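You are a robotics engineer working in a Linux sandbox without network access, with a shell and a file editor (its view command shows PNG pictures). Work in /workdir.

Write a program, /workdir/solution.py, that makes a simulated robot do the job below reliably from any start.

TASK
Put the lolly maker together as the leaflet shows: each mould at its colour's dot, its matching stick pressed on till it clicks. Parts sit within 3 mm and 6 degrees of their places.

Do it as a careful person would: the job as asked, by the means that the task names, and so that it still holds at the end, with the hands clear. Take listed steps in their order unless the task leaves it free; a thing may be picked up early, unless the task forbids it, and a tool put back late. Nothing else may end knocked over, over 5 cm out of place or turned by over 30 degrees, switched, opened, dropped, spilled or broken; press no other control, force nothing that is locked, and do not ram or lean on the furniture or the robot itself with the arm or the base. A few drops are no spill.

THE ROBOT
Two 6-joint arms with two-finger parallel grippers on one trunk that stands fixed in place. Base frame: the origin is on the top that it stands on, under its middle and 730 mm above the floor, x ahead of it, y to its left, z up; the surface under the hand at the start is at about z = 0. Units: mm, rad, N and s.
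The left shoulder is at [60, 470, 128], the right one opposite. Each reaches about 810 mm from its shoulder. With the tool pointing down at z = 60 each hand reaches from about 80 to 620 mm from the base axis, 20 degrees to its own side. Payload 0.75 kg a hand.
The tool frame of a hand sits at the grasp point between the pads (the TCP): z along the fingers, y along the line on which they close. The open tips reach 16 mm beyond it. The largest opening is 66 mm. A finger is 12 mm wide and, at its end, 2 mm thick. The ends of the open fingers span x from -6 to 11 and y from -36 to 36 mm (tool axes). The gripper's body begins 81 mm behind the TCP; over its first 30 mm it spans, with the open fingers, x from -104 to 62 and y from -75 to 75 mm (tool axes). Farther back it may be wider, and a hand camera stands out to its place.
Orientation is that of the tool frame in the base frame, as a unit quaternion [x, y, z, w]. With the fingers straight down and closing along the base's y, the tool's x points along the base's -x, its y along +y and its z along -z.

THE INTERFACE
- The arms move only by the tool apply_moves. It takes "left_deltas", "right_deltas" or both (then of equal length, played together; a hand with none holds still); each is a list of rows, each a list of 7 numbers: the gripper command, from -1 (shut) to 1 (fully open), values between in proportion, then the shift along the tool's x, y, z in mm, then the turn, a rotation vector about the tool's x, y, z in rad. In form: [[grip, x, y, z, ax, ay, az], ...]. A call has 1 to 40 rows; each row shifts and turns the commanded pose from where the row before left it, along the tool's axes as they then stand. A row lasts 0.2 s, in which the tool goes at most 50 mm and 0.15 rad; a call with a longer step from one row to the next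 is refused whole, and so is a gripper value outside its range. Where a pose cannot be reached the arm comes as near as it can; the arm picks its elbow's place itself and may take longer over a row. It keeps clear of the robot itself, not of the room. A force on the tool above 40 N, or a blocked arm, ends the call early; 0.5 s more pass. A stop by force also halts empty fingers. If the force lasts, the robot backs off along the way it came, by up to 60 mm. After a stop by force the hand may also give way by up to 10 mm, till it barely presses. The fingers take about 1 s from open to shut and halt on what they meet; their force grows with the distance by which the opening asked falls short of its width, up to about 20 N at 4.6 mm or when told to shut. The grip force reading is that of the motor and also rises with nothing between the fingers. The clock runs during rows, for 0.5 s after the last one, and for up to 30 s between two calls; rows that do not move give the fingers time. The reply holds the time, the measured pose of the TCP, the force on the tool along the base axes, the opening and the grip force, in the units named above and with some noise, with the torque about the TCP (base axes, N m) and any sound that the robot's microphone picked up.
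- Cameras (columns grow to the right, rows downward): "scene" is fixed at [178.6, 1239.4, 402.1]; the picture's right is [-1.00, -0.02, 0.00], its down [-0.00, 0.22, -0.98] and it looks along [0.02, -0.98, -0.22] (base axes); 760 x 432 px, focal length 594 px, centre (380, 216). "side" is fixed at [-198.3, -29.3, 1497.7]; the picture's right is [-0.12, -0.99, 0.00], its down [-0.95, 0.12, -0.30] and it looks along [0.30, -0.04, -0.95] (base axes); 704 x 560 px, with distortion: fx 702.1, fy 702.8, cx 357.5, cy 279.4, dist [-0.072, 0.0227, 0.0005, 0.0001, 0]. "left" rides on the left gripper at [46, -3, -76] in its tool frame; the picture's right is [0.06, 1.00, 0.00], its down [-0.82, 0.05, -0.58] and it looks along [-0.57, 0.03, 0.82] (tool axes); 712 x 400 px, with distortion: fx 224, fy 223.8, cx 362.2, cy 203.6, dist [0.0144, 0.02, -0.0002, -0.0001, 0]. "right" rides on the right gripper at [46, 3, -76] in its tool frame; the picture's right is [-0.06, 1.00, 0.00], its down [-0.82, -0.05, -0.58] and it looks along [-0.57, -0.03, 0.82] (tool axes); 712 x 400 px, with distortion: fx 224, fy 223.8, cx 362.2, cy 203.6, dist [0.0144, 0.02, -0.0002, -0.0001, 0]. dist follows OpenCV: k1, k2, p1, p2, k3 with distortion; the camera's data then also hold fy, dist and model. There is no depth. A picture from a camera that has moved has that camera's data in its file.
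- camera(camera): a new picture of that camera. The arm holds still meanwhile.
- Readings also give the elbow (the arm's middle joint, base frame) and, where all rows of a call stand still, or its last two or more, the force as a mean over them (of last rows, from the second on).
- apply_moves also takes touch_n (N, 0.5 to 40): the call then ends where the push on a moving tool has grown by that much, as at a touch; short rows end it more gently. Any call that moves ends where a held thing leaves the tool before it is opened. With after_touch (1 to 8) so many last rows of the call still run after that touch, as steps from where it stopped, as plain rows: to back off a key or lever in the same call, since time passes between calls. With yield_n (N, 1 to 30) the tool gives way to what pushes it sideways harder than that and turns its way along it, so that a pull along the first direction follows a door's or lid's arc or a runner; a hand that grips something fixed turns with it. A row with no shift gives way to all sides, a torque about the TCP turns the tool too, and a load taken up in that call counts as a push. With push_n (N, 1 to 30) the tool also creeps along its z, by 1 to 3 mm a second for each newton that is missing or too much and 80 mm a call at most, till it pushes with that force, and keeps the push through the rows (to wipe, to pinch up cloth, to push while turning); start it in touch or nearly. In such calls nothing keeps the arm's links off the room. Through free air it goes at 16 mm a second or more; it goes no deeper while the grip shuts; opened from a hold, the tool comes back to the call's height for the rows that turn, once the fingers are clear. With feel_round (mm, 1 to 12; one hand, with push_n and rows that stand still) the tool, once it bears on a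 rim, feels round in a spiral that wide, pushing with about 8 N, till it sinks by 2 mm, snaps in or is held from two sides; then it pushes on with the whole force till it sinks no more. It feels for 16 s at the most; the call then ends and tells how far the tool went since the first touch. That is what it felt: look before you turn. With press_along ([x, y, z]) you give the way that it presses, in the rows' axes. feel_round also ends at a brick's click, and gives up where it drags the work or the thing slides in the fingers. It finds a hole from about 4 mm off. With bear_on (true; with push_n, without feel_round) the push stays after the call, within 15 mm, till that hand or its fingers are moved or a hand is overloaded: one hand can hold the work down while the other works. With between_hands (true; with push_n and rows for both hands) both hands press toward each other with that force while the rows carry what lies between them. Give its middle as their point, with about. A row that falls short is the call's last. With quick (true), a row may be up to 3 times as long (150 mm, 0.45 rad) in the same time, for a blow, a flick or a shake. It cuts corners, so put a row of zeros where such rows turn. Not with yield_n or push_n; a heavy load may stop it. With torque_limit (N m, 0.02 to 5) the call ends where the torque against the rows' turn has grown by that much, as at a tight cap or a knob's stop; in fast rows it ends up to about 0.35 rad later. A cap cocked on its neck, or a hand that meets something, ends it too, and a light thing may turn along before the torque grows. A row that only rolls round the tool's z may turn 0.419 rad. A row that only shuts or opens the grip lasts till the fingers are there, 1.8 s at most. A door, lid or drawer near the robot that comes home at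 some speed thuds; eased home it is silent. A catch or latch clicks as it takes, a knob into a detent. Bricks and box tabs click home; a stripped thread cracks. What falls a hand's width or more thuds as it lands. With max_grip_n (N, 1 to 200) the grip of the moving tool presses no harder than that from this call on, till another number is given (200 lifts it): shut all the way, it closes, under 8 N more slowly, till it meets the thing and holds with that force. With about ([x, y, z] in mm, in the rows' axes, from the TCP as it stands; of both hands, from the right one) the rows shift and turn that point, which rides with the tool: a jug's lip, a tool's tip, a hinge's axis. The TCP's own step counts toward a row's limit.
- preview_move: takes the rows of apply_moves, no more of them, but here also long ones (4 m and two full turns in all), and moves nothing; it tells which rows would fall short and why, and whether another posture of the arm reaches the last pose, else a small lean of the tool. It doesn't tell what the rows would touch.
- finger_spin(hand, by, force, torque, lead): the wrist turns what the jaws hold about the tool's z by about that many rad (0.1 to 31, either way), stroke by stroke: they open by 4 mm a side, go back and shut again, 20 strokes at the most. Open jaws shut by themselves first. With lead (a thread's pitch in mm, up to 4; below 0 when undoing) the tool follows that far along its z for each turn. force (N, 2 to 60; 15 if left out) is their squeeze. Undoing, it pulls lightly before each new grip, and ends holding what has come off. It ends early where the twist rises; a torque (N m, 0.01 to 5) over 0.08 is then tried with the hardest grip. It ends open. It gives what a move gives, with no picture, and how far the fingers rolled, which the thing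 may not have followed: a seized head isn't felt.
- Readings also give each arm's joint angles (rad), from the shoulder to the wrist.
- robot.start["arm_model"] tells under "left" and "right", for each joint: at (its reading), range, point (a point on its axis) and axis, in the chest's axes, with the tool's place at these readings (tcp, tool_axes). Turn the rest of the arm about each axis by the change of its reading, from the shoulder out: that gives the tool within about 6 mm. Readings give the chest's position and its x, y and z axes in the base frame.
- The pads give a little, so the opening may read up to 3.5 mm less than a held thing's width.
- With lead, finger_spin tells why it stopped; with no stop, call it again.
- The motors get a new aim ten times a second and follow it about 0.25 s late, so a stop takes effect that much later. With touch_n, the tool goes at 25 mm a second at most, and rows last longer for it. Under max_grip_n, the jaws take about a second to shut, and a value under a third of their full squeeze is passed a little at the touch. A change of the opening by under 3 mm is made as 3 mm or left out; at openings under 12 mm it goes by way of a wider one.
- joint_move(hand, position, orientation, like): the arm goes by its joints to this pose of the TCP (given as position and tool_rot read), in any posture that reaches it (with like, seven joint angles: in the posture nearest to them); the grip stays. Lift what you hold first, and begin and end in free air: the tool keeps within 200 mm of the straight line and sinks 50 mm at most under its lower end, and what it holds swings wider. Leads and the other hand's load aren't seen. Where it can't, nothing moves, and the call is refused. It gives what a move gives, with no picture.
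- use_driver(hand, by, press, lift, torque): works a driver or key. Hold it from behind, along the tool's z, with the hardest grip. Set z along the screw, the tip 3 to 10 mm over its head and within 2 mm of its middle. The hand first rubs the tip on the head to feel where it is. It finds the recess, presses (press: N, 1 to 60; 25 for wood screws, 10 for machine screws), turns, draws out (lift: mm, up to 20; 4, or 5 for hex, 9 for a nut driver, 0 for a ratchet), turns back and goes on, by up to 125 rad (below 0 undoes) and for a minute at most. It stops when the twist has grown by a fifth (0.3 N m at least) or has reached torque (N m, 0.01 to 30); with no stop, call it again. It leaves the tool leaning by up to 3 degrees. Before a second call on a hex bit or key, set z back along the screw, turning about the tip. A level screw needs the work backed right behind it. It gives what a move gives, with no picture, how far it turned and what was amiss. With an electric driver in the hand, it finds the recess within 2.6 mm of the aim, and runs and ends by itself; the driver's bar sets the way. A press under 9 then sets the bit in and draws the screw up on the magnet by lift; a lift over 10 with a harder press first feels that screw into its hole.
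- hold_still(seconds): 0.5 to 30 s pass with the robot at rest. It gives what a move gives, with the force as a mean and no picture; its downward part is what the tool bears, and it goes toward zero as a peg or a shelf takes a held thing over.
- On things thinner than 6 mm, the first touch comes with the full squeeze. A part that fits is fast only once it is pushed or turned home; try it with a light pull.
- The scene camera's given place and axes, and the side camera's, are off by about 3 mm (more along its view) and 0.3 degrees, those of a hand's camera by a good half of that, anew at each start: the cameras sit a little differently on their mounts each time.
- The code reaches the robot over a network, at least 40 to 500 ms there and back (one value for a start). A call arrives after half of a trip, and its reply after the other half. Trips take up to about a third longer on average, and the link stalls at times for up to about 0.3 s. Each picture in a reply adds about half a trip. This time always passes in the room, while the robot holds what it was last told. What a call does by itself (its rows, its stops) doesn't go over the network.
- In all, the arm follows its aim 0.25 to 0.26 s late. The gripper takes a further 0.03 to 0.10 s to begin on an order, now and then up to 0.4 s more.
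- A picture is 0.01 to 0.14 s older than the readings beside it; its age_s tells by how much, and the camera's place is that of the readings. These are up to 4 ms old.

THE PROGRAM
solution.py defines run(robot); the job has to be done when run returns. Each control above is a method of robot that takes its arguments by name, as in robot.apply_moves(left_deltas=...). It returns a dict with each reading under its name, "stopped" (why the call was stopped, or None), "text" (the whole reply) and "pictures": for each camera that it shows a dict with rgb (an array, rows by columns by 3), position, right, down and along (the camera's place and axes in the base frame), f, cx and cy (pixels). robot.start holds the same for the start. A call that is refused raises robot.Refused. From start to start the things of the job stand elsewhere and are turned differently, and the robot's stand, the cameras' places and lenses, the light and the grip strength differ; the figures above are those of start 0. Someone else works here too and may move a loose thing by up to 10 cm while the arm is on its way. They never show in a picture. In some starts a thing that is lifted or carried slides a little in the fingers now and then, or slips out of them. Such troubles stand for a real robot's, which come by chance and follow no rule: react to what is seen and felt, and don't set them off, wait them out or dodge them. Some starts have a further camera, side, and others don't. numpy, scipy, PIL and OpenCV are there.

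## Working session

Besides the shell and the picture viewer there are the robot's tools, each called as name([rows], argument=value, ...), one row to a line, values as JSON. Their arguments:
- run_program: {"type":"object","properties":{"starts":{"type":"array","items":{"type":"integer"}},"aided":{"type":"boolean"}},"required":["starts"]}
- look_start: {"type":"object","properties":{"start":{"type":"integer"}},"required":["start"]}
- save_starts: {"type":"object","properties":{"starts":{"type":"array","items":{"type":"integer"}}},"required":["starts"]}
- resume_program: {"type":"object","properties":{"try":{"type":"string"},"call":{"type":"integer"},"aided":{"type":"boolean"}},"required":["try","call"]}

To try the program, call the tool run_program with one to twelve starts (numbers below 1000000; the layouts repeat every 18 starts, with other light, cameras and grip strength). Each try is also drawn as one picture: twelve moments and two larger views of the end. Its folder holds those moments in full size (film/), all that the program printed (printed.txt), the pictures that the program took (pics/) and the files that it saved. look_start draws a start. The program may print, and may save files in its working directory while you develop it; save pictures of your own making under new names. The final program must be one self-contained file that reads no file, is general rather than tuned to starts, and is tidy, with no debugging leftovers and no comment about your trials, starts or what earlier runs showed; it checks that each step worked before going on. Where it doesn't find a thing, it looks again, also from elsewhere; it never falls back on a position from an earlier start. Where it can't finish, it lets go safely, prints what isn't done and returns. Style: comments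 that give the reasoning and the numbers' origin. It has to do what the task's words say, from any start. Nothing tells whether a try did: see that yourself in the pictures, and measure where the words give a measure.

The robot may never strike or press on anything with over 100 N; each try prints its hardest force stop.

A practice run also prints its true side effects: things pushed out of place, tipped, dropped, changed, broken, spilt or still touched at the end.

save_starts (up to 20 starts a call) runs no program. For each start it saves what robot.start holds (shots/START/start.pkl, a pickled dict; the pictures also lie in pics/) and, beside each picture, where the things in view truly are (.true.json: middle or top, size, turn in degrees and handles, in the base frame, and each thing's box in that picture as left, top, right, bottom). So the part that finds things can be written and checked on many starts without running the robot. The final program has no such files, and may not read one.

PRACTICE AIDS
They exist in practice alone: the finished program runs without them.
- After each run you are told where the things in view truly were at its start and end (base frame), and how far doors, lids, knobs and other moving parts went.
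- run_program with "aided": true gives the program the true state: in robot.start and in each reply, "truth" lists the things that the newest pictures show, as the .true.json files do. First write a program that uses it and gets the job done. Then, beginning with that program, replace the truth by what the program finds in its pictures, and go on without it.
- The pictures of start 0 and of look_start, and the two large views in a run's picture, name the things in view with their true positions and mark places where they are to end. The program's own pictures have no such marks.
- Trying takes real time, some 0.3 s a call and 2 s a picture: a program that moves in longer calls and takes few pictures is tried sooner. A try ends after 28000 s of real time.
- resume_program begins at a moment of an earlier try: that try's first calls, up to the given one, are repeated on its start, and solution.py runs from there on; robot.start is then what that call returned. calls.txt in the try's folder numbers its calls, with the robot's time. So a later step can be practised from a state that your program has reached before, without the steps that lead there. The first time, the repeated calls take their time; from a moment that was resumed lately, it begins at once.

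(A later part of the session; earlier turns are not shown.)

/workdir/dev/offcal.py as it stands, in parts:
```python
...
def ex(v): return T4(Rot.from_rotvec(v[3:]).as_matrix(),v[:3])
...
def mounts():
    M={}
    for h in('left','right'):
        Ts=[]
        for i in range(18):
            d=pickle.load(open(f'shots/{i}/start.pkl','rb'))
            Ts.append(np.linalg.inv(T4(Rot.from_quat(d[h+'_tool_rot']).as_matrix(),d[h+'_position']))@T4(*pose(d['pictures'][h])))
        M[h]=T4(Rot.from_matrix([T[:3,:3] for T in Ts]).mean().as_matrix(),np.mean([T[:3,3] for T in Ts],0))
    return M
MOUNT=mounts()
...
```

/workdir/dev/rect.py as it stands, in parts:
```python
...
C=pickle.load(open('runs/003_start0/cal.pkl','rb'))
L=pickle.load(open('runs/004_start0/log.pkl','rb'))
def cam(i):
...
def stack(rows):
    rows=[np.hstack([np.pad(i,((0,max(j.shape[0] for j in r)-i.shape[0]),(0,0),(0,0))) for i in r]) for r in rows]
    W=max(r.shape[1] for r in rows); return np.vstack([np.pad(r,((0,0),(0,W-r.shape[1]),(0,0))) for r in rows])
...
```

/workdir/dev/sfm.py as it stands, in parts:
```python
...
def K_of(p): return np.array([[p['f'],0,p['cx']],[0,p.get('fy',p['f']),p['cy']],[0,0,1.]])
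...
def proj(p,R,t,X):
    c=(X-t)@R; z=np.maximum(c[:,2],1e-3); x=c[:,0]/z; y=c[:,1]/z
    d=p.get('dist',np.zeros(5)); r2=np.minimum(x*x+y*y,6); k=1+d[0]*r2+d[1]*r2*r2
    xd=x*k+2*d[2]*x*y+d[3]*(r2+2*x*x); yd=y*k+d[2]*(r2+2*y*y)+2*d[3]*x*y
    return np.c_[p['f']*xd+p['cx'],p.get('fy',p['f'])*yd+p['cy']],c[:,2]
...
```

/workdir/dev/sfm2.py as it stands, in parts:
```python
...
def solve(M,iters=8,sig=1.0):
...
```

View /workdir/v/a.png

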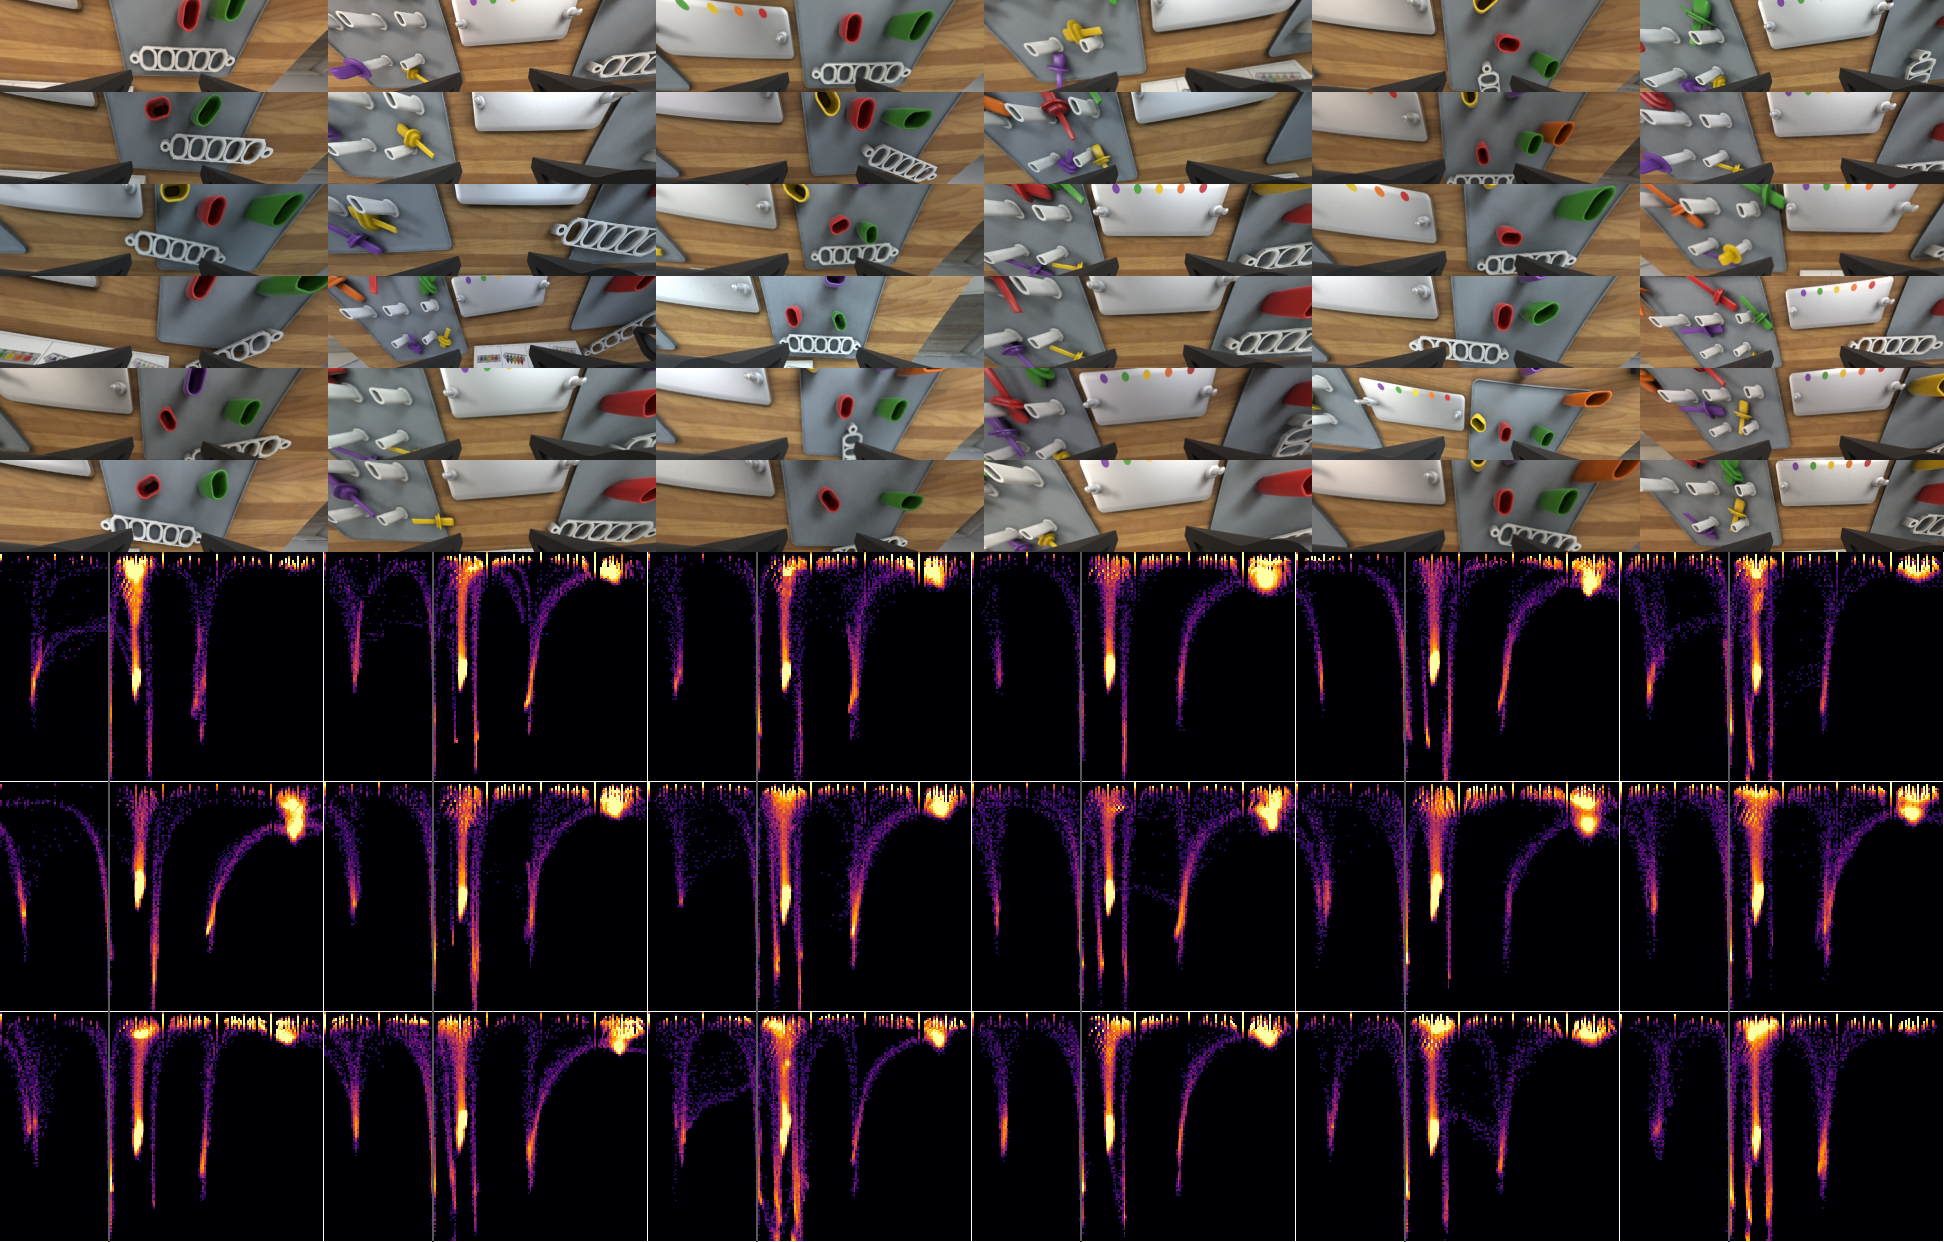

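```bash
cd /workdir && cat > dev/fing.py <<'EOF'
import sys; sys.path.insert(0,'dev')
from offcal import *
L=pickle.load(open('runs/004_start0/log.pkl','rb'))
def und(p):
    K=K_of(p);K[:2,2]-=.5
    return cv2.undistort(p['rgb'][...,::-1],K,np.array(p['dist']))
# rectify finger faces onto planes x=const of the tool
def rect(i,x0,gam=0.55):
    e=L[i];p=dict(e['reply']['pictures'][e['cam']]);T=MOUNT[e['hand']].copy();p['cx']-=.5;p['cy']-=.5
    s=7;A,B=np.meshgrid(np.arange(-80*s,80*s)/s,np.arange(22*s,-50*s,-1)/s)
    X=np.c_[np.full(A.size,x0),A.ravel(),B.ravel()]
    uv,z=proj(p,T[:3,:3],T[:3,3],X); m=uv.astype(np.float32).reshape(*A.shape,2)
    im=cv2.remap(p['rgb'][...,::-1],m[...,0],m[...,1],cv2.INTER_CUBIC); return (255*(im/255)**gam).astype(np.uint8)
ims=[]
for i in (1,5,9,11):
    im=und(L[i]['reply']['pictures']['right']); im=(255*(im/255)**.55).astype(np.uint8)
    im=cv2.resize(im[120:400,112:612],None,fx=2,fy=2,interpolation=cv2.INTER_CUBIC)
    for x in range(120,612,20):
        cv2.line(im,((x-112)*2,0),((x-112)*2,8),(0,0,255)); 
        if x%40==0: cv2.putText(im,str(x),((x-112)*2-12,20),0,.4,(0,0,255))
    for y in range(120,400,20): cv2.putText(im,'-'+str(y),(0,(y-120)*2+4),0,.4,(0,0,255))
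    ims.append(im)
cv2.imwrite('v/a.png',np.vstack([np.hstack(ims[:2]),np.hstack(ims[2:])]))
EOF
python3 dev/fing.py
```

```text
(no output)
```

View /workdir/v/a.png

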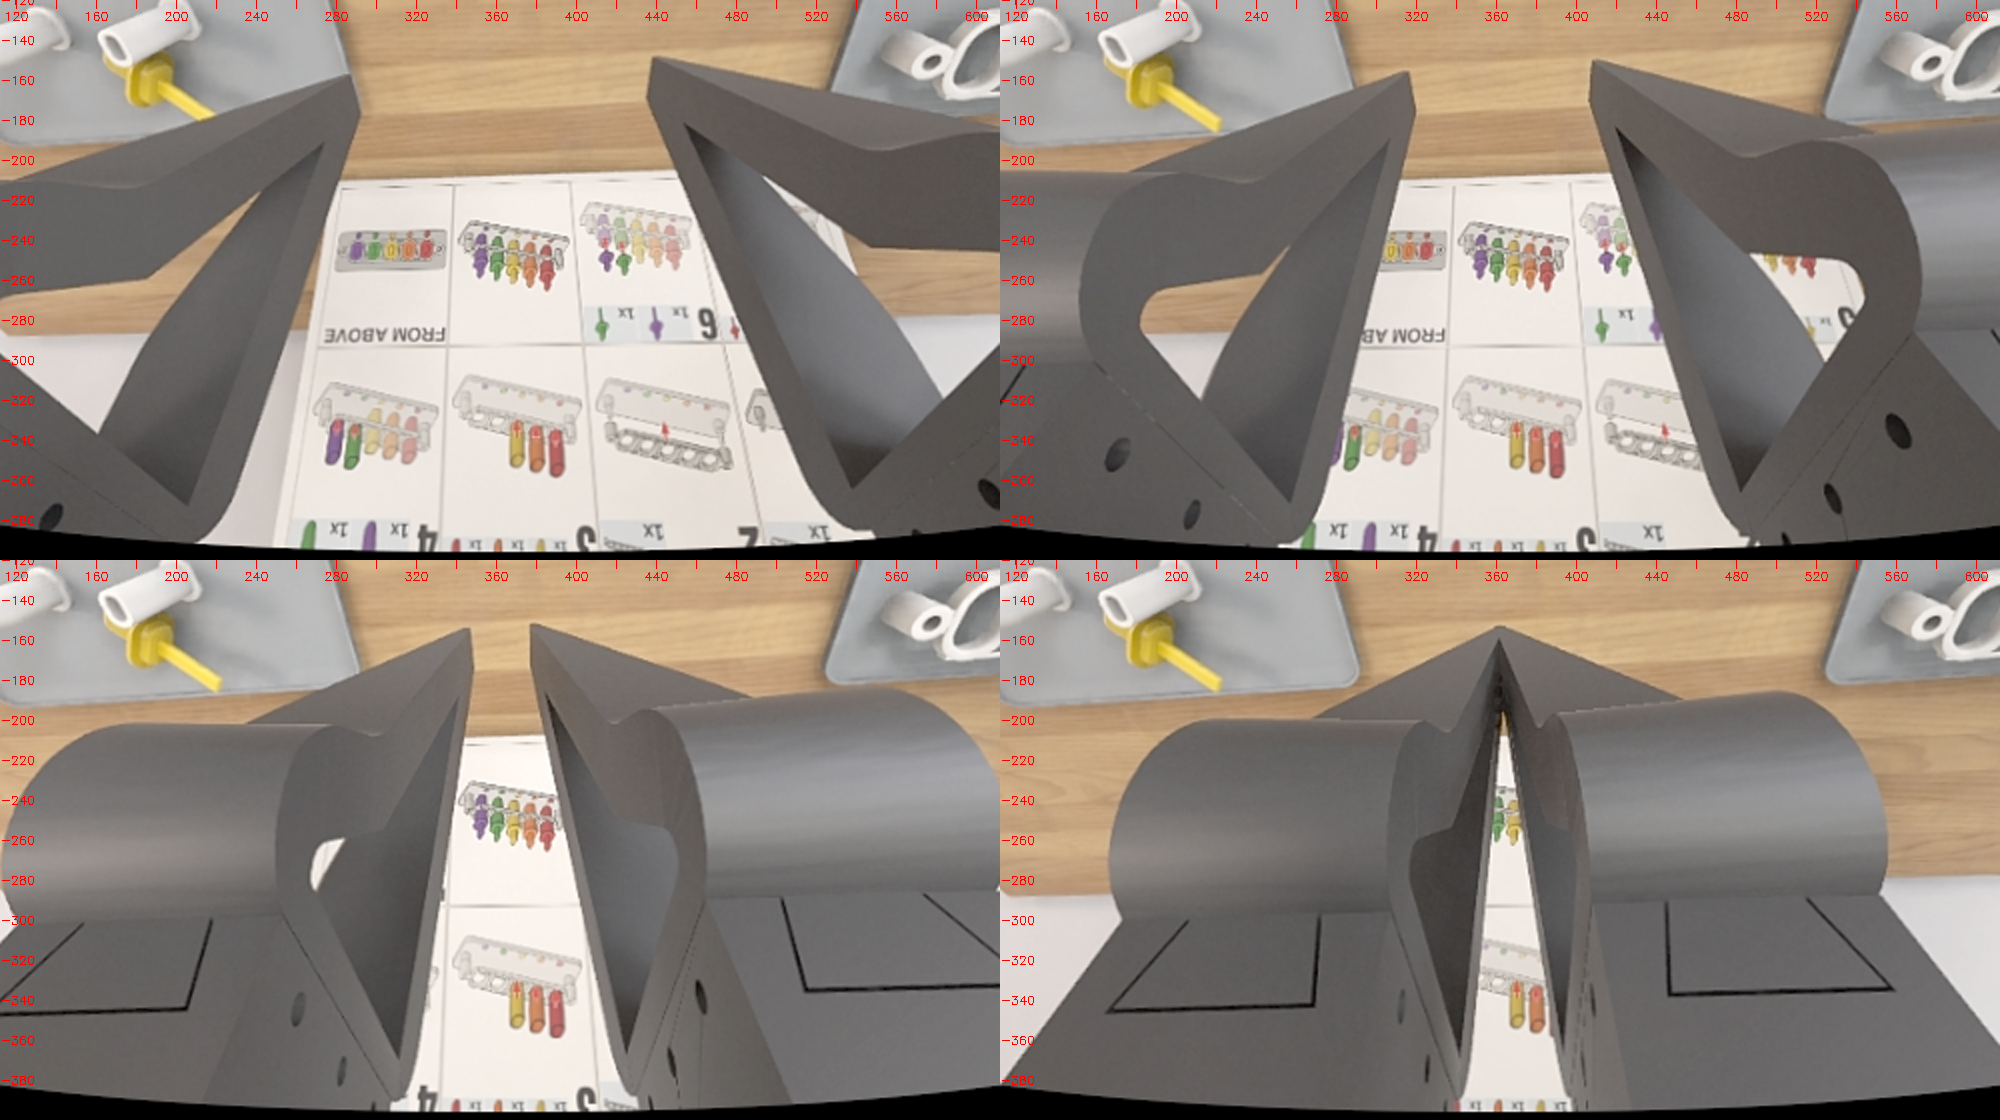

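```bash
cd /workdir && cat > dev/fing2.py <<'EOF'
import sys; sys.path.insert(0,'dev')
from offcal import *
C=pickle.load(open('runs/003_start0/cal.pkl','rb'))
P=dict(A=[(66,438.3,148.5),(40.1,408.5,150),(12.9,377.3,151.7),(0,362,152.7)],B=[(66,435,168),(40.1,406.5,170),(12.9,377,172.5)],
C=[(66,520,368),(40.1,468,372),(12.9,413,374)],D=[(66,454,181),(40.1,420,183.5),(12.9,385,186)],E=[(66,548,194.5),(40.1,486,198.5),(12.9,419,202)],
F=[(40.1,522,190),(12.9,435,194),(0,394,196)],G=[(12.9,560,183),(0,510,185)],K=[(40.1,569,286),(12.9,465,289),(0,407,291)],W=[(66,538,364),(40.1,482.5,366),(12.9,425,367)],
Q=[(12.9,516,335),(0,446,337.5)],M=[(40.1,573,260),(12.9,465,265),(0,407,270)],
Al=[(-66,286.7,156.5),(-40.1,316,155.3),(-12.9,346.5,153.7)],Bl=[(-66,292.3,176),(-40.1,319.7,175),(-12.9,348.5,174)],Al2=[(-12.9,343.5,154),(-40.1,313,155.5)],Kl=[(-40.1,159,301),(-12.9,253,299),(0,310,297)],Ol=[(-12.9,116,302),(0,173,299)])
for name,T in(('nominal',MOUNT['right']),('calibrated',ex(C['right'][12:18])@MOUNT['right'])):
  print(name)
  for k,v in P.items():
    def f(X):
        r=[]
        for o,u,w in v:
            c=(X+[0,o/2,0]-T[:3,3])@T[:3,:3]; r+=[224*c[0]/c[2]+361.7-u,223.8*c[1]/c[2]+203.1-w]
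        return r
    s=least_squares(f,[0,0,0.]); print(' ',k,s.x,np.abs(s.fun).max().round(1))
EOF
python3 dev/fing2.py; python3 -c "
import cv2,numpy as np
a=cv2.imread('/workdir/shots/5/pics/000_scene.png')[0:220,140:520]; b=cv2.imread('/workdir/shots/0/pics/000_scene.png')[40:220,200:380];c=cv2.imread('/workdir/shots/3/pics/000_scene.png')[0:180,400:580]
g=lambda x,s:(255*(cv2.resize(x,None,fx=s,fy=s,interpolation=cv2.INTER_CUBIC)/255)**.6).astype(np.uint8)
cv2.imwrite('/workdir/v/a.png',np.hstack([g(a,2.5)[:540],g(b,3),g(c,3)]))"
```

```text
nominal
  A [ 8.73  1.5  17.41] 0.3
  B [-0.95  1.26 17.41] 0.8
  C [-21.51   6.05 -53.77] 2.1
  D [ 2.07  3.44 -0.2 ] 0.7
  E [ 19.37   7.68 -36.59] 1.0
  F [ 26.97   7.57 -45.47] 0.3
  G [ 30.67  22.31 -49.8 ] 0.3
  K [ 20.78   8.21 -58.42] 4.3
  W [-17.18   8.52 -54.08] 0.3
  Q [ 24.09  10.13 -65.52] 0.3
  M [ 23.87   8.16 -57.18] 3.5
  Al [ 8.82  1.06 17.35] 0.4
  Bl [-1.37  0.91 18.03] 0.5
  Al2 [ 8.43 -0.38 18.  ] 0.1
  Kl [ 20.82  -5.17 -58.71] 4.9
  Ol [ 25.72 -18.24 -61.63] 0.5
calibrated
  A [ 7.98  1.03 15.61] 0.3
  B [-1.71  0.78 15.58] 0.7
  C [-22.13   5.47 -55.63] 2.0
  D [ 1.34  2.95 -2.02] 0.7
  E [ 18.7    7.12 -38.39] 1.0
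  F [ 26.32   7.01 -47.24] 0.3
  G [ 30.03  21.73 -51.58] 0.3
  K [ 20.16   7.63 -60.2 ] 4.3
  W [-17.79   7.94 -55.94] 0.3
  Q [ 23.48   9.54 -67.28] 0.2
  M [ 23.25   7.58 -58.96] 3.5
  Al [ 8.05  0.58 15.63] 0.4
  Bl [-2.15  0.44 16.3 ] 0.5
  Al2 [ 7.66 -0.86 16.27] 0.1
  Kl [ 20.15  -5.75 -60.42] 4.9
  Ol [ 25.07 -18.85 -63.32] 0.5
```

View /workdir/v/a.png

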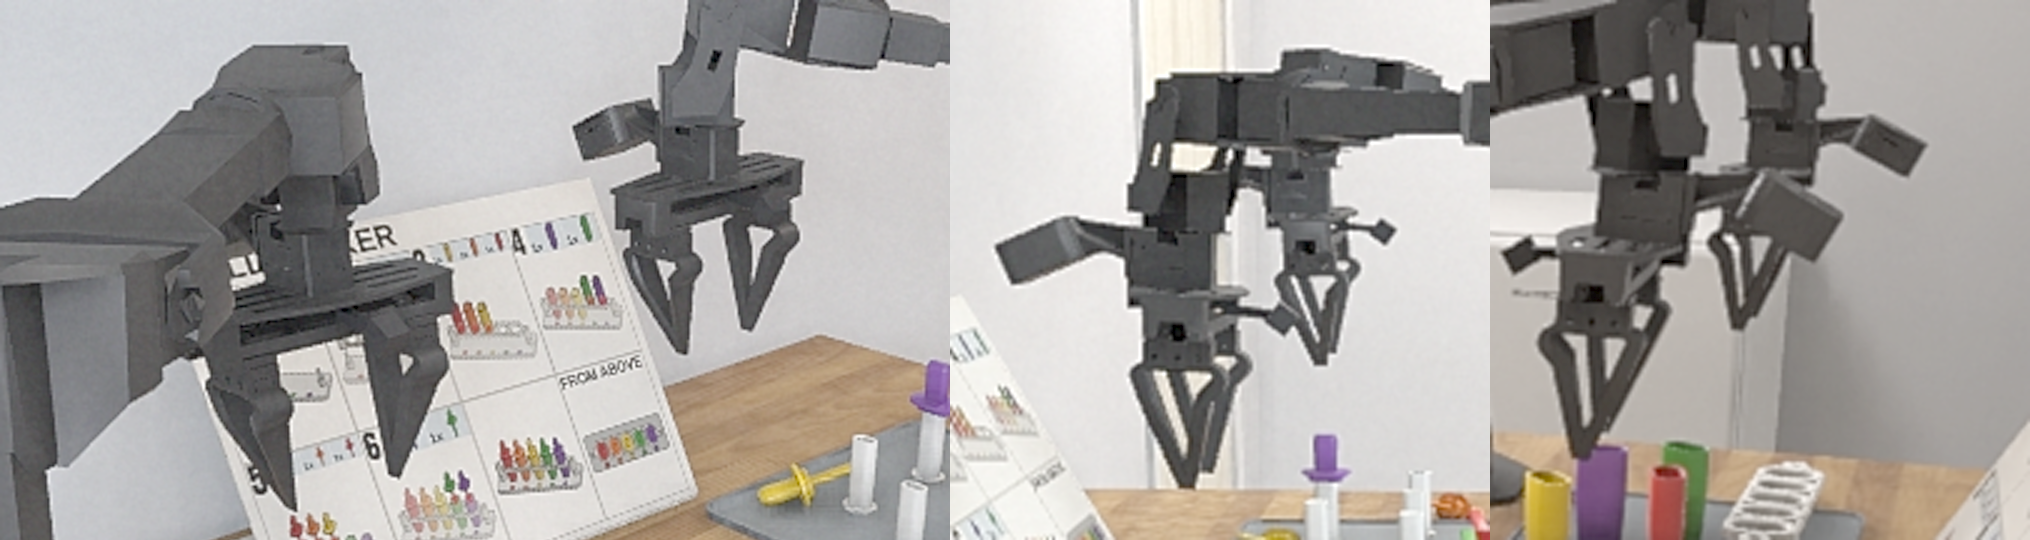

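```bash
mkdir -p /workdir/src && cd /workdir
cat > src/10_geometry.py <<'EOF'
import itertools

import cv2
import numpy as np
from scipy.optimize import least_squares
from scipy.spatial import cKDTree
from scipy.spatial.transform import Rotation

# ------------------------------------------------------------------------------------------------
# Geometry. A pose is a 4 x 4 matrix; lengths are in mm, angles in rad.
# ------------------------------------------------------------------------------------------------

DEG = np.pi / 180
inv = np.linalg.inv
norm = np.linalg.norm


def pose(rotation, position):
    matrix = np.eye(4)
    matrix[:3, :3], matrix[:3, 3] = rotation, position
    return matrix


def shift(x=0.0, y=0.0, z=0.0):
    return pose(np.eye(3), (x, y, z))


def turn(axis, angle):
    i, j = {"x": (1, 2), "y": (2, 0), "z": (0, 1)}[axis]
    matrix = np.eye(4)
    matrix[i, i] = matrix[j, j] = np.cos(angle)
    matrix[j, i], matrix[i, j] = np.sin(angle), -np.sin(angle)
    return matrix


def twist(six):
    """The pose of three shifts and a rotation vector."""
    return pose(cv2.Rodrigues(np.array(six[3:], float))[0], six[:3])


def nudged(start, six):
    """A pose shifted, and turned about its own origin, along the base axes."""
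    return pose(twist(six)[:3, :3] @ start[:3, :3], start[:3, 3] + six[:3])


def difference(end, start):
    """The six numbers that nudge start into end."""
    rotation = Rotation.from_matrix(end[:3, :3] @ start[:3, :3].T)
    return np.r_[end[:3, 3] - start[:3, 3], rotation.as_rotvec()]


def apply(matrix, points):
    return np.asarray(points, float) @ matrix[:3, :3].T + matrix[:3, 3]


def ramp(value, low, high):
    """0 at low, 1 at high, in proportion between."""
    return np.clip((value - low) / (high - low), 0, 1)

EOF
cat > src/20_shapes.py <<'EOF'

# ------------------------------------------------------------------------------------------------
# The parts' shapes, measured in close pictures from known camera places.
# ------------------------------------------------------------------------------------------------

def outline(z, half_x, half_y, radius=None, x=0.0, y=0.0):
    """A level rectangle with round corners; without a radius its short sides are half circles."""
    radius = min(half_x, half_y) if radius is None else radius
    angle = (np.arange(4)[:, None] + np.linspace(0, 1, 6)).ravel() * np.pi / 2
    side_x, side_y = np.repeat([1, -1, -1, 1], 6), np.repeat([1, 1, -1, -1], 6)
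    return np.c_[x + side_x * (half_x - radius + 0.01) + radius * np.cos(angle),
                 y + side_y * (half_y - radius + 0.01) + radius * np.sin(angle),
                 np.full(24, z)]


def solid(*sections, x=0.0, y=0.0):
    """The outlines of a body from its bottom up, closed at both ends."""
    sections = [(sections[0][0], 0, 0), *sections, (sections[-1][0], 0, 0)]
    return [outline(*section, x=x, y=y) for section in sections]


def tube(bottom, top, outer, inner, x=0.0):
    """The outlines of a hollow body: up its outside and down its inside."""
    sections = [(bottom, *outer), (top, *outer), (top, *inner), (bottom, *inner), (bottom, *outer)]
    return [outline(*section, x=x) for section in sections]


class Shape:
    """A mesh of four-cornered faces, stretched between the outlines of each of its bodies."""

    def __init__(self, *bodies):
        self.vertices = np.vstack([np.vstack(body) for body in bodies])
        faces, first = [], 0
        for body in bodies:
            for level, k in itertools.product(range(len(body) - 1), range(24)):
                a, b = first + 24 * level + k, first + 24 * level + (k + 1) % 24
                faces.append((a, b, b + 24, a + 24))
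            first += 24 * len(body)
        self.faces = np.array(faces)
        corners = self.vertices[self.faces]
        self.centres = corners.mean(1)
        self.normals = np.cross(corners[:, 2] - corners[:, 0], corners[:, 3] - corners[:, 1])
        sides = {}
        for index, face in enumerate(faces):
            for a, b in zip(face, face[1:] + face[:1]):
                key = frozenset((tuple(self.vertices[a]), tuple(self.vertices[b])))
                sides.setdefault(key, [a, b]).append(index)
        # Each row: an edge's two vertices, then the face to its left and the one to its right.
        self.edges = np.array([side for side in sides.values() if len(side) == 4])
        # Points all over the surface, about 3 mm apart, to measure clearances with.
        u, v = (grid.ravel()[:, None, None] for grid in np.mgrid[0:1:40j, 0:1:40j])
        dense = ((1 - u) * ((1 - v) * corners[:, 0] + v * corners[:, 1])
                 + u * ((1 - v) * corners[:, 3] + v * corners[:, 2])).reshape(-1, 3)
        cell = np.round(dense / 3) @ [1e6, 1e3, 1]
        self.points = dense[np.unique(cell, return_index=True)[1]]

EOF
cat > src/30_vision.py <<'EOF'

# ------------------------------------------------------------------------------------------------
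# Seeing. A thing is measured by fitting its shape's silhouette to the edges in hand pictures.
# ------------------------------------------------------------------------------------------------

# Per colour: its hue, the half width of its hue band (degrees) and its least saturation. The wood
# (hue 31, saturation up to 0.65) is what holds orange to so high a saturation.
HUES = {"red": (0, 12, 0.38), "orange": (23, 10, 0.69), "yellow": (49, 10, 0.42),
        "green": (110, 35, 0.28), "purple": (278, 30, 0.28)}
# Corners of a finger in the tool frame, y counted from its pad; triangulated in its pictures.
FINGER = np.array([(8, 0, 16), (-2, 0, 16), (8, 1.5, 16), (-2, 1.5, 16), (-23, 5, -56),
                   (19, 6, -38), (19, 22, -38), (-23, 24, -56)], float)
KNUCKLE = np.array([(x, y, z) for y in (6, 24)
                    for x, z in ((18, -38), (27, -46), (31, -53), (26, -66), (-23, -56), (-23, -66))])


class View:
    """One picture of a hand camera, freed of distortion."""

    def __init__(self, arm, picture, opening):
        self.arm, self.opening = arm, opening
        axes = np.array([picture["right"], picture["down"], picture["along"]]).T
        self.joints = arm.joints_at_camera(pose(axes, picture["position"]))
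        # The given centre counts from the picture's corner, OpenCV from the first pixel's middle.
        self.focal = np.array([picture["f"], picture.get("fy", picture["f"])])
        self.centre = np.array([picture["cx"], picture["cy"]]) - 0.5
        matrix = np.eye(3)
        matrix[[0, 1], [0, 1]], matrix[:2, 2] = self.focal, self.centre
        height, width = picture["rgb"].shape[:2]
        self.size = np.array([width, height])
        maps = cv2.initUndistortRectifyMap(matrix, np.array(picture.get("dist", np.zeros(5))), None,
                                           matrix, (width, height), cv2.CV_32FC1)
        self.rgb = cv2.remap(picture["rgb"], *maps, cv2.INTER_CUBIC)
        self.framed = ((maps[0] > 2) & (maps[0] < width - 3) & (maps[1] > 2) & (maps[1] < height - 3))
        self.layers = {}
        self.update()

    def update(self):
        """Takes over the arm's present calibration."""
        self.tool = self.arm.tool(self.joints)
        self.camera = self.tool @ self.arm.mount()
        self.blind = (~self.framed).astype(np.uint8)
        for corners, side in itertools.product((FINGER, KNUCKLE), (1, -1)):
            self.cover(self.blind, apply(self.tool, (corners + [0, self.opening / 2, 0]) * [1, side, 1]))
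        self.blind = cv2.dilate(self.blind, np.ones((7, 7), np.uint8))

    def project(self, points):
        local = (points - self.camera[:3, 3]) @ self.camera[:3, :3]
        return local[..., :2] / np.maximum(local[..., 2:], 5) * self.focal + self.centre

    def on_level(self, pixels, z):
        """Where the rays through pixels meet the level z."""
        flat = (np.atleast_2d(pixels) - self.centre) / self.focal
        rays = np.c_[flat, np.ones(len(flat))] @ self.camera[:3, :3].T
        return self.camera[:3, 3] + rays * ((z - self.camera[2, 3]) / np.minimum(rays[:, 2:], -1e-3))

    def cover(self, mask, points):
        hull = cv2.convexHull(np.round(self.project(points).clip(-5000, 5000)).astype(np.int32))
        cv2.fillConvexPoly(mask, hull, 1)

    @staticmethod
    def read(image, pixels, outside=0):
        """An image's values at an array of pixel places."""
        flat = np.reshape(pixels, (-1, 2)).astype(np.float32)
        # OpenCV takes maps of limited side length only, so the places go in rows of 1024.
        grid = np.resize(flat, (len(flat) // 1024 + 1, 1024, 2))
        values = cv2.remap(image, grid, None, cv2.INTER_LINEAR, borderValue=(outside,) * 3)
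        values = values.reshape(-1, *image.shape[2:])[:len(flat)]
        return values.reshape(*np.shape(pixels)[:-1], *image.shape[2:])

    def sees(self, pixels):
        return self.read(self.blind, pixels, 1) == 0

    def layer(self, colour):
        """An image that is higher by about 1 on things of this colour than beside them."""
        if colour not in self.layers:
            rgb = cv2.GaussianBlur(self.rgb.astype(np.float32), (0, 0), 0.6)
            hue, saturation, value = cv2.split(cv2.cvtColor(rgb, cv2.COLOR_RGB2HSV))
            if colour in HUES:
                middle, width, least = HUES[colour]
                off = np.abs((hue - middle + 180) % 360 - 180)
                layer = (ramp(off, width + 2, width - 2) * ramp(value, 12, 24)
                         * ramp(saturation, least - 0.05, least + 0.05))
            elif colour == "wood":
                layer = (np.abs(hue - 31) < 7) & (np.abs(saturation - 0.52) < 0.17) & (value > 45)
            elif colour == "black":
                layer = -np.log(value + 10) / 0.6
            else:
                # White plastic is some 1.6 times as bright as the tray, in its weakest channel.
                layer = np.log(rgb.min(2) + 10) / 0.5
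                if colour == "thin white":
                    layer = cv2.morphologyEx(layer, cv2.MORPH_TOPHAT, np.ones((27, 27), np.uint8))
                    layer = ramp(layer, 0.3, 0.7) * ramp(saturation, 0.3, 0.2)
            self.layers[colour] = layer.astype(np.float32)
        return self.layers[colour]

    def mask(self, shape, place, scale=1):
        """Where a shape covers the picture, with scale pixels for each of the picture's."""
        eye = apply(inv(place), self.camera[:3, 3])
        front = np.einsum("ij,ij->i", shape.normals, eye - shape.centres) > 0
        pixels = (self.project(apply(place, shape.vertices)).clip(-2000, 2000) + 0.5) * scale - 0.5
        mask = np.zeros(self.size[::-1] * scale, np.uint8)
        for face in np.round(pixels * 8).astype(np.int32)[shape.faces[front]]:
            cv2.fillConvexPoly(mask, face, 1, shift=3)
        return mask, front

    def silhouette(self, shape, place):
        """Points along a shape's outline in this picture, 3 pixels apart, with outward normals."""
        mask, front = self.mask(shape, place, 2)
        edges = shape.edges[front[shape.edges[:, 2]] != front[shape.edges[:, 3]]]
        ends = apply(place, shape.vertices[np.where(front[edges[:, 2:3]], edges[:, :2], edges[:, 1::-1])])
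        pixels = self.project(ends).clip(-2000, 2000)
        along = pixels[:, 1] - pixels[:, 0]
        length = norm(along, axis=1) + 1e-9
        passed = np.cumsum(length)
        at = np.arange(1.5, length.sum(), 3.0)
        index = np.searchsorted(passed, at)
        back = ((passed[index] - at) / length[index])[:, None]
        points = ends[index, 0] * back + ends[index, 1] * (1 - back)
        normals = along[index, ::-1] / length[index, None] * [-1, 1]
        pixels = self.project(points)
        keep = self.sees(pixels)
        for out in (1.5, 3):
            keep &= self.read(mask, (pixels + out * normals) * 2 + 0.5) == 0
        return points[keep], pixels[keep], normals[keep]

    def edge_offsets(self, colour, pixels, normals, reach):
        """How far out along each normal the colour ends, and whether it does within reach."""
        steps = np.arange(-reach - 2, reach + 2.1, 0.5)
        line = pixels[:, None] + steps[:, None] * normals[:, None]
        sums = np.cumsum(self.read(self.layer(colour), line), axis=1)
        drop = np.minimum((2 * sums[:, 4:-4] - sums[:, :-8] - sums[:, 8:]) / 4, 1)
        drop[~self.sees(line[:, 4:-4])] = 0
        best = np.argmax(drop * (1 - 0.35 * np.abs(steps[4:-4]) / reach), axis=1)
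        found = drop[np.arange(len(best)), best] > 0.3
        rough = steps[4:-4][best] + 0.25
        # Blur shifts a colour's border by up to a pixel, but not the steepest change of the picture.
        near = np.arange(-2, 2.1, 0.5)
        line = pixels[:, None] + (rough[:, None] + near)[..., None] * normals[:, None]
        if "rgb" not in self.layers:
            self.layers["rgb"] = self.rgb.astype(np.float32)
        rgb = self.read(self.layers["rgb"], line)
        change = rgb[:, 2:] - rgb[:, :-2]
        slope = np.einsum("ijk,ik->ij", change, change.sum(1))
        weight = np.maximum(slope - 0.5 * slope.max(1, keepdims=True), 0) + 1e-9
        return rough + weight @ near[1:-1] / weight.sum(1), found

    def evidence(self, parts, place, reach, hidden=None):
        """Normal equations for the nudge of a pose that brings its silhouettes onto their edges.

        parts holds (shape, colour) pairs; hidden marks pixels where something else is in front.
        Also returns how many points of the silhouettes are in sight, and how many lie on an edge.
        """
        rows, offsets, in_sight = [np.zeros((0, 6))], [np.zeros(0)], 0
        for shape, colour in parts:
            points, pixels, normals = self.silhouette(shape, place)
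            if hidden is not None:
                clear = self.read(hidden, pixels) == 0
                points, pixels, normals = points[clear], pixels[clear], normals[clear]
            if len(points) == 0:
                continue
            offset, found = self.edge_offsets(colour, pixels, normals, reach)
            depth = (points - self.camera[:3, 3]) @ self.camera[:3, 2]
            slope = np.c_[normals * self.focal, -np.sum(normals * (pixels - self.centre), axis=1)]
            slope = (slope / np.maximum(depth, 5)[:, None]) @ self.camera[:3, :3].T
            rows.append(np.c_[slope, np.cross(points - place[:3, 3], slope)][found])
            offsets.append(offset[found])
            in_sight += len(points)
        rows, offsets = np.vstack(rows), np.concatenate(offsets)
        # Neighbouring edge points err alike, so each counts as if it were good to a pixel only.
        weight = 1 / (1 + (offsets / (0.25 * reach)) ** 2)
        matrix, vector = (rows.T * weight) @ rows, (rows.T * weight) @ offsets
        # No picture tells more than its own place is known: the joints read in steps of 1.5 mrad.
        limit = inv(np.eye(6) + matrix * np.repeat([0.25, 0.04 * DEG], 3) ** 2)
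        return limit @ matrix, limit @ vector, in_sight, int(np.sum(np.abs(offsets) < 1.2))

EOF
cat > src/25_kin.py <<'EOF'

# ------------------------------------------------------------------------------------------------
# An arm's kinematics and calibration.
# ------------------------------------------------------------------------------------------------

# From arm_model: the elbow's place from the shoulder, the forearm, and from the wrist to the TCP.
ELBOW, FOREARM, HAND = (59.5, 0, 300.0), 300.0, 199.7
UPPER_ARM, CRANK = norm(ELBOW), np.arctan2(ELBOW[0], ELBOW[2])
# The hand cameras' nominal places in the tool frame: position, then rotation vector.
MOUNTS = {"left": (46.88, -2.41, -75.65, -0.4872, -0.4598, 1.4593),
          "right": (47.00, 3.57, -75.50, -0.4677, -0.4973, 1.5732)}
# How far off the calibration's numbers may be: six joint zeros, the arm's foot, the camera's mount.
SPREAD = np.r_[[1.5 * DEG] * 3, [3 * DEG] * 3, [3] * 3, [0.5 * DEG] * 3, [2] * 3, [0.25 * DEG] * 3]


def forward(q):
    """The tool's pose from the shoulder, for the joints in the order in which they are built."""
    return (turn("z", q[0]) @ turn("y", q[1]) @ shift(*ELBOW) @ turn("y", q[2]) @ shift(z=FOREARM)
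            @ turn("z", q[3]) @ turn("y", q[4]) @ shift(z=HAND) @ turn("z", q[5]))


def inverse(tool):
    """The joints for a pose from the shoulder, elbow up and wrist unflipped; None beyond reach."""
    wrist = tool[:3, 3] - HAND * tool[:3, 2]
    bend = (wrist @ wrist - UPPER_ARM ** 2 - FOREARM ** 2) / (2 * UPPER_ARM * FOREARM)
    if abs(bend) > 1:
        return None
    bend = np.arccos(bend)
    lean = (np.arctan2(np.hypot(wrist[0], wrist[1]), wrist[2])
            - np.arctan2(FOREARM * np.sin(bend), UPPER_ARM + FOREARM * np.cos(bend)))
    waist = np.arctan2(wrist[1], wrist[0])
    rest = (turn("z", waist) @ turn("y", lean + bend)).T @ tool
    return np.array([waist, lean - CRANK, bend + CRANK, np.arctan2(rest[1, 2], rest[0, 2]),
                     np.arccos(np.clip(rest[2, 2], -1, 1)), np.arctan2(rest[2, 1], -rest[2, 0])])


class Kinematics:
    """Turns joint readings into true poses and back."""

    def __init__(self, start, side):
        self.side = side
        self.shoulder = shift(*np.round(np.add(start["chest position"], start["arm_model"][side]["point"][1])))
        self.errors = np.zeros(18)

    def tool(self, q):
        return self.shoulder @ twist(self.errors[6:12]) @ forward(q + self.errors[:6])

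    def mount(self):
        return twist(self.errors[12:]) @ twist(MOUNTS[self.side])

    def joints_at_camera(self, camera):
        """A picture's given pose tells the joints more finely than their rounded readings do."""
        axes = Rotation.from_matrix(camera[:3, :3]).as_matrix()
        return inverse(inv(self.shoulder) @ pose(axes, camera[:3, 3]) @ inv(twist(MOUNTS[self.side])))

EOF
python3 -c "
import sys; sys.path.insert(0,'dev')
from offcal import *
np.set_printoptions(precision=4)
for h in MOUNT: print(h,Rot.from_matrix(MOUNT[h][:3,:3]).as_rotvec())"
cat > dev/lib.py <<'EOF'
import glob,pickle,sys,os
def load(ns,upto='99'):
    for f in sorted(glob.glob('/workdir/src/*.py')):
        if os.path.basename(f)[:2]<=upto: exec(compile(open(f).read(),f,'exec'),ns)
    import numpy as np; np.set_printoptions(suppress=True,precision=2,linewidth=170)
EOF
cat > dev/shapefit.py <<'EOF'
import sys; sys.path.insert(0,'dev')
import lib,pickle; lib.load(globals(),'30')
L=pickle.load(open('runs/004_start0/log.pkl','rb')); C=pickle.load(open('runs/003_start0/cal.pkl','rb'))
arms={h:Kinematics(L[0]['reply'],h) for h in('left','right')}
for h in arms:
    arms[h].errors=C[h].copy(); arms[h].errors[15:17]+=[0.0018,0.0022]
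def mk(e): return View(arms[e['hand']],e['reply']['pictures'][e['hand']],66)
V={i:mk(e) for i,e in enumerate(L) if e['tag']=='close'}
def bodies_mould(p): return [solid((0,p[0],p[0]+p[7]),(10,p[1],p[1]+p[7]),(25,p[2],p[2]+p[7]),(45,p[3],p[3]+p[7]),(65,p[4],p[4]+p[7]),(80.5,p[5],p[5]+p[7]),(82,p[6],p[6]+p[7]))]
def bodies_stick(p):
    return [solid((p[0],p[1],p[2],1.5),(-7,p[1],p[2],1.5)),solid((p[3],p[4],p[4]+8),(p[3]+2,p[5],p[5]+8),(0,p[5],p[5]+8)),solid((0,p[6],p[6]+8),(p[7],p[6],p[6]+8),(p[8],p[9],p[9]+8)),
            solid((2,p[10],p[11]),(p[12]-3,p[10],p[11]),(p[12],p[13],p[13]+p[11]-p[10]))]
def bodies_frame(p):
    return [tube(p[0],32,(p[1],p[1]+8),(p[2],p[2]+8),x=k*p[3]) for k in range(-2,3)]+[tube(p[11],p[12],(p[4],p[4]),(p[5],p[5]),x=s*p[6]) for s in(-1,1)]+[solid((p[7],p[8],p[9],0.3),(p[13],p[8],p[9],0.3),y=s*p[10]) for s in(-1,1)]
def bodies_tube(p): return [solid((0,p[0],p[0]+p[1]),(p[2],p[0],p[0]+p[1])),solid((0,p[3],p[3]+p[1]),(p[4],p[3],p[3]+p[1]))]
def bodies_plate(p): return [solid((p[0]-.1,p[1],p[2],p[3]),(p[0],p[1],p[2],p[3]))]
def bodies_dot(p,k): return [solid((p[0]-.1,p[4],p[4]),(p[0],p[4],p[4]),x=k*p[5],y=p[6])]
def verts(b): return np.vstack([np.vstack(x) for x in b])
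def run(name,fn,p0,sig,objs,show):
    # objs: list of (pose, [(colour,bodyfn)], views, posesigma)
    p=np.array(p0,float); sig=np.array(sig,float); T=[o[0].copy() for o in objs]
    vs=sorted({i for o in objs for i in o[2]}); D={i:np.zeros(6) for i in vs}; cam0={i:V[i].camera.copy() for i in vs}
    for reach in [8,8,6,6,4,4,3,3,3,2,2,2,2]:
        n=len(p)+6*len(objs)+6*len(vs); H=np.zeros((n,n));g=np.zeros(n); res=[];ims=[]
        for oi,(T0,parts,views,ps) in enumerate(objs):
          for i in views:
            v=V[i]; im=cv2.resize(v.rgb[...,::-1],None,fx=3,fy=3,interpolation=cv2.INTER_CUBIC) if reach==2 else None; allp=[]
            for col,f in parts:
                S=Shape(*f(p)) if (id(f),reach,p.tobytes()) not in cache else cache[id(f),reach,p.tobytes()]; cache[id(f),reach,p.tobytes()]=S
                X,px,nn=v.silhouette(S,T[oi])
                if len(X)==0: continue
                off,ok=v.edge_offsets(col,px,nn,reach); allp.append(px)
                if im is not None:
                    for a,b,c,d in zip(px,nn,off,ok):
                        cv2.circle(im,tuple(np.round((a+.5)*3-.5).astype(int)),1,(255,0,0) if d else (0,0,0),-1)
                # locate points on edges to differentiate
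                Xl=apply(inv(T[oi]),X); A=S.vertices[S.edges[:,0]];B=S.vertices[S.edges[:,1]];AB=B-A
                t=np.clip(np.einsum('nek,ek->ne',Xl[:,None]-A,AB)/np.sum(AB*AB,1),0,1); e=np.argmin(norm(A+t[...,None]*AB-Xl[:,None],axis=2),1); t=t[np.arange(len(e)),e][:,None]
                def pts(pp):
                    W=verts(f(pp)); return W[S.edges[e,0]]*(1-t)+W[S.edges[e,1]]*t
                Jm=np.zeros((len(X),n)); b0=v.project(apply(T[oi],pts(p)))
                for k in range(len(p)):
                    d=p.copy();d[k]+=.01; Jm[:,k]=np.sum((v.project(apply(T[oi],pts(d)))-b0)*nn,1)/.01
                for k in range(6):
                    d=np.zeros(6);d[k]=1e-4; Jm[:,len(p)+6*oi+k]=np.sum((v.project(apply(nudged(T[oi],d),Xl))-px)*nn,1)/1e-4
                    c=v.camera; v.camera=nudged(c,d); Jm[:,len(p)+6*len(objs)+6*vs.index(i)+k]=np.sum((v.project(X)-px)*nn,1)/1e-4; v.camera=c
                w=ok/(1+(off/(.25*reach))**2)/.5**2; H+=(Jm.T*w)@Jm; g+=(Jm.T*w)@off; res.append(off[ok])
            if im is not None and i in show and allp:
                a=np.vstack(allp); lo=np.maximum((a.min(0)-6)*3,0).astype(int);hi=((a.max(0)+6)*3).astype(int); ims.append(im[lo[1]:hi[1],lo[0]:hi[0]])
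        pr=np.concatenate([sig]+[o[3] for o in objs]+[np.r_[[.5]*3,[.08*DEG]*3]]*len(vs)); cur=np.concatenate([p-p0]+[difference(T[k],o[0]) for k,o in enumerate(objs)]+[difference(V[i].camera,cam0[i]) for i in vs])
        H+=np.diag(1/pr**2); g-=cur/pr**2; d=np.linalg.solve(H,g); p=p+d[:len(p)]
        for k in range(len(objs)): T[k]=nudged(T[k],d[len(p)+6*k:][:6])
        for k,i in enumerate(vs): V[i].camera=nudged(V[i].camera,d[len(p)+6*len(objs)+6*k:][:6])
    res=np.concatenate(res); print(name,'mad',np.median(np.abs(res)).round(3),len(res)); print('  p',p); print(' sd',np.sqrt(np.diag(inv(H)))[:len(p)])
    for t in T: print('   ',t[:3,3],Rotation.from_matrix(t[:3,:3]).as_euler('ZYZ',degrees=True))
    for i in vs: V[i].camera=cam0[i]
    OUT.append(ims)
cache={};OUT=[]
up=np.r_[5,5,2,.5*DEG,.5*DEG,.2]; free=np.r_[5,5,5,.2,.2,.2]
def lying(x,y,yaw): return shift(x,y,25)@turn('z',yaw*DEG)@turn('y',108*DEG)@shift(z=12)
run('mould',None,[9,10.5,12,13,13.4,13.5,13,8],[3]*7+[1],[(shift(243,122,5)@turn('z',89*DEG),[('yellow',bodies_mould)],[23,24,25,26],up),(shift(318,241,5)@turn('z',-90*DEG),[('red',bodies_mould)],[17,18,19,22,23,16],up),(shift(302,307,5)@turn('z',-89*DEG),[('green',bodies_mould)],[17,18,23],up)],[25,26,17])
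run('stick',None,[-62,2,6.5,-8,9,10,16.5,3,4.5,12,6,12,38,4],[3,1,1,2,1,1,1,1,1,3,1,1,3,2],[(lying(403,-400,-121),[('yellow',bodies_stick)],[37,38,39,40,41,42,43,44],free),(lying(212,-344,99),[('green',bodies_stick)],[47,48,49],free),(lying(203,-434,104),[('red',bodies_stick)],[47,49,45],free),(shift(360,-477,80)@turn('z',-89*DEG),[('purple',bodies_stick)],[43,42,40],up)],[37,42,47,41])
run('frame',None,[18,21.5,14.5,44,12,5.5,121,20,99,1.5,27.5,0,32,31],[4,1,1,1,1,1,1,4,1,1,1,.3,2,2],[(shift(408,254,5)@turn('z',-89*DEG),[('white',bodies_frame)],list(range(15,23)),up)],[16,22])
run('tube',None,[10,4,2,7.5,66],[2,1,1,2,3],[(shift(361,-377,5)@turn('z',-89*DEG),[('white',bodies_tube)],[38,39,40,41,43,44,45,46],np.r_[8,8,.5,.01,.01,.1])],[])
cols=list(HUES)
run('base',None,[12,137,50,12,7.5,44,-37],[3,1,1,3,1,1,2],[(shift(280,-100,0)@turn('z',-90*DEG),[('white',bodies_plate)]+[(c,(lambda p,k=k:bodies_dot(p,k-2))) for k,c in enumerate(cols)],[23,25,27,28,29,30,31,32,33,35,36],np.r_[5,5,.01,.01,.01,.1])],[28])
from rect import stack
cv2.imwrite('v/a.png',stack([OUT[0]+OUT[1][:2],OUT[1][2:]+OUT[4],OUT[2][:1]]))
EOF
time python3 dev/shapefit.py
```

```text
left [-0.4903 -0.4609  1.4601]
right [-0.469  -0.4983  1.5748]
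mould mad 0.165 978
  p [ 9.23 11.21 12.3  13.47 13.4  13.56 13.3   7.92]
 sd [0.1  0.08 0.06 0.05 0.05 0.05 0.07 0.04]
    [246.35 126.25   6.87] [-89.06   0.32 177.07]
    [322.35 244.66   5.28] [177.56   0.16  92.62]
    [306.67 311.02   5.15] [-123.78    0.5    35.62]
stick mad 0.153 1882
  p [-59.72   1.99   6.47  -7.16   8.27   9.88  16.37   3.66   3.86  11.53   5.9   12.09  39.55   3.72]
 sd [0.12 0.06 0.02 0.08 0.14 0.07 0.04 0.07 0.32 2.92 0.09 0.03 0.11 0.17]
    [ 397.79 -405.78   22.72] [-121.74  108.58   -0.21]
    [ 210.59 -330.9    21.15] [ 98.61 108.77   1.17]
    [ 199.84 -421.02   21.76] [103.18 108.47  -0.29]
    [ 359.4  -473.45   78.69] [-91.51   0.27   2.2 ]
frame mad 0.199 3786
  p [ 23.39  21.99  14.26  44.    12.09   5.53 121.21  24.1   99.94   1.94  27.16   0.96  32.33  31.84]
 sd [0.07 0.05 0.03 0.07 0.04 0.08 0.2  0.09 0.18 0.02 0.05 0.19 0.09 0.06]
    [412.05 257.17   4.17] [176.21   0.26  94.86]
tube mad 0.111 407
  p [12.09  3.95  0.51  7.58 63.  ]
 sd [0.06 0.05 0.36 0.04 0.23]
    [ 357.98 -373.58    6.82] [-74.91   0.14 -14.61]
base mad 0.108 2836
  p [ 15.96 136.97  49.99  11.97   7.37  44.06 -38.94]
 sd [0.25 0.14 0.06 0.12 0.02 0.05 0.05]
    [281.2  -96.51   0.  ] [ -1.31   0.19 -89.02]
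real	0m18.468s
user	0m33.951s
sys	0m0.916s
```

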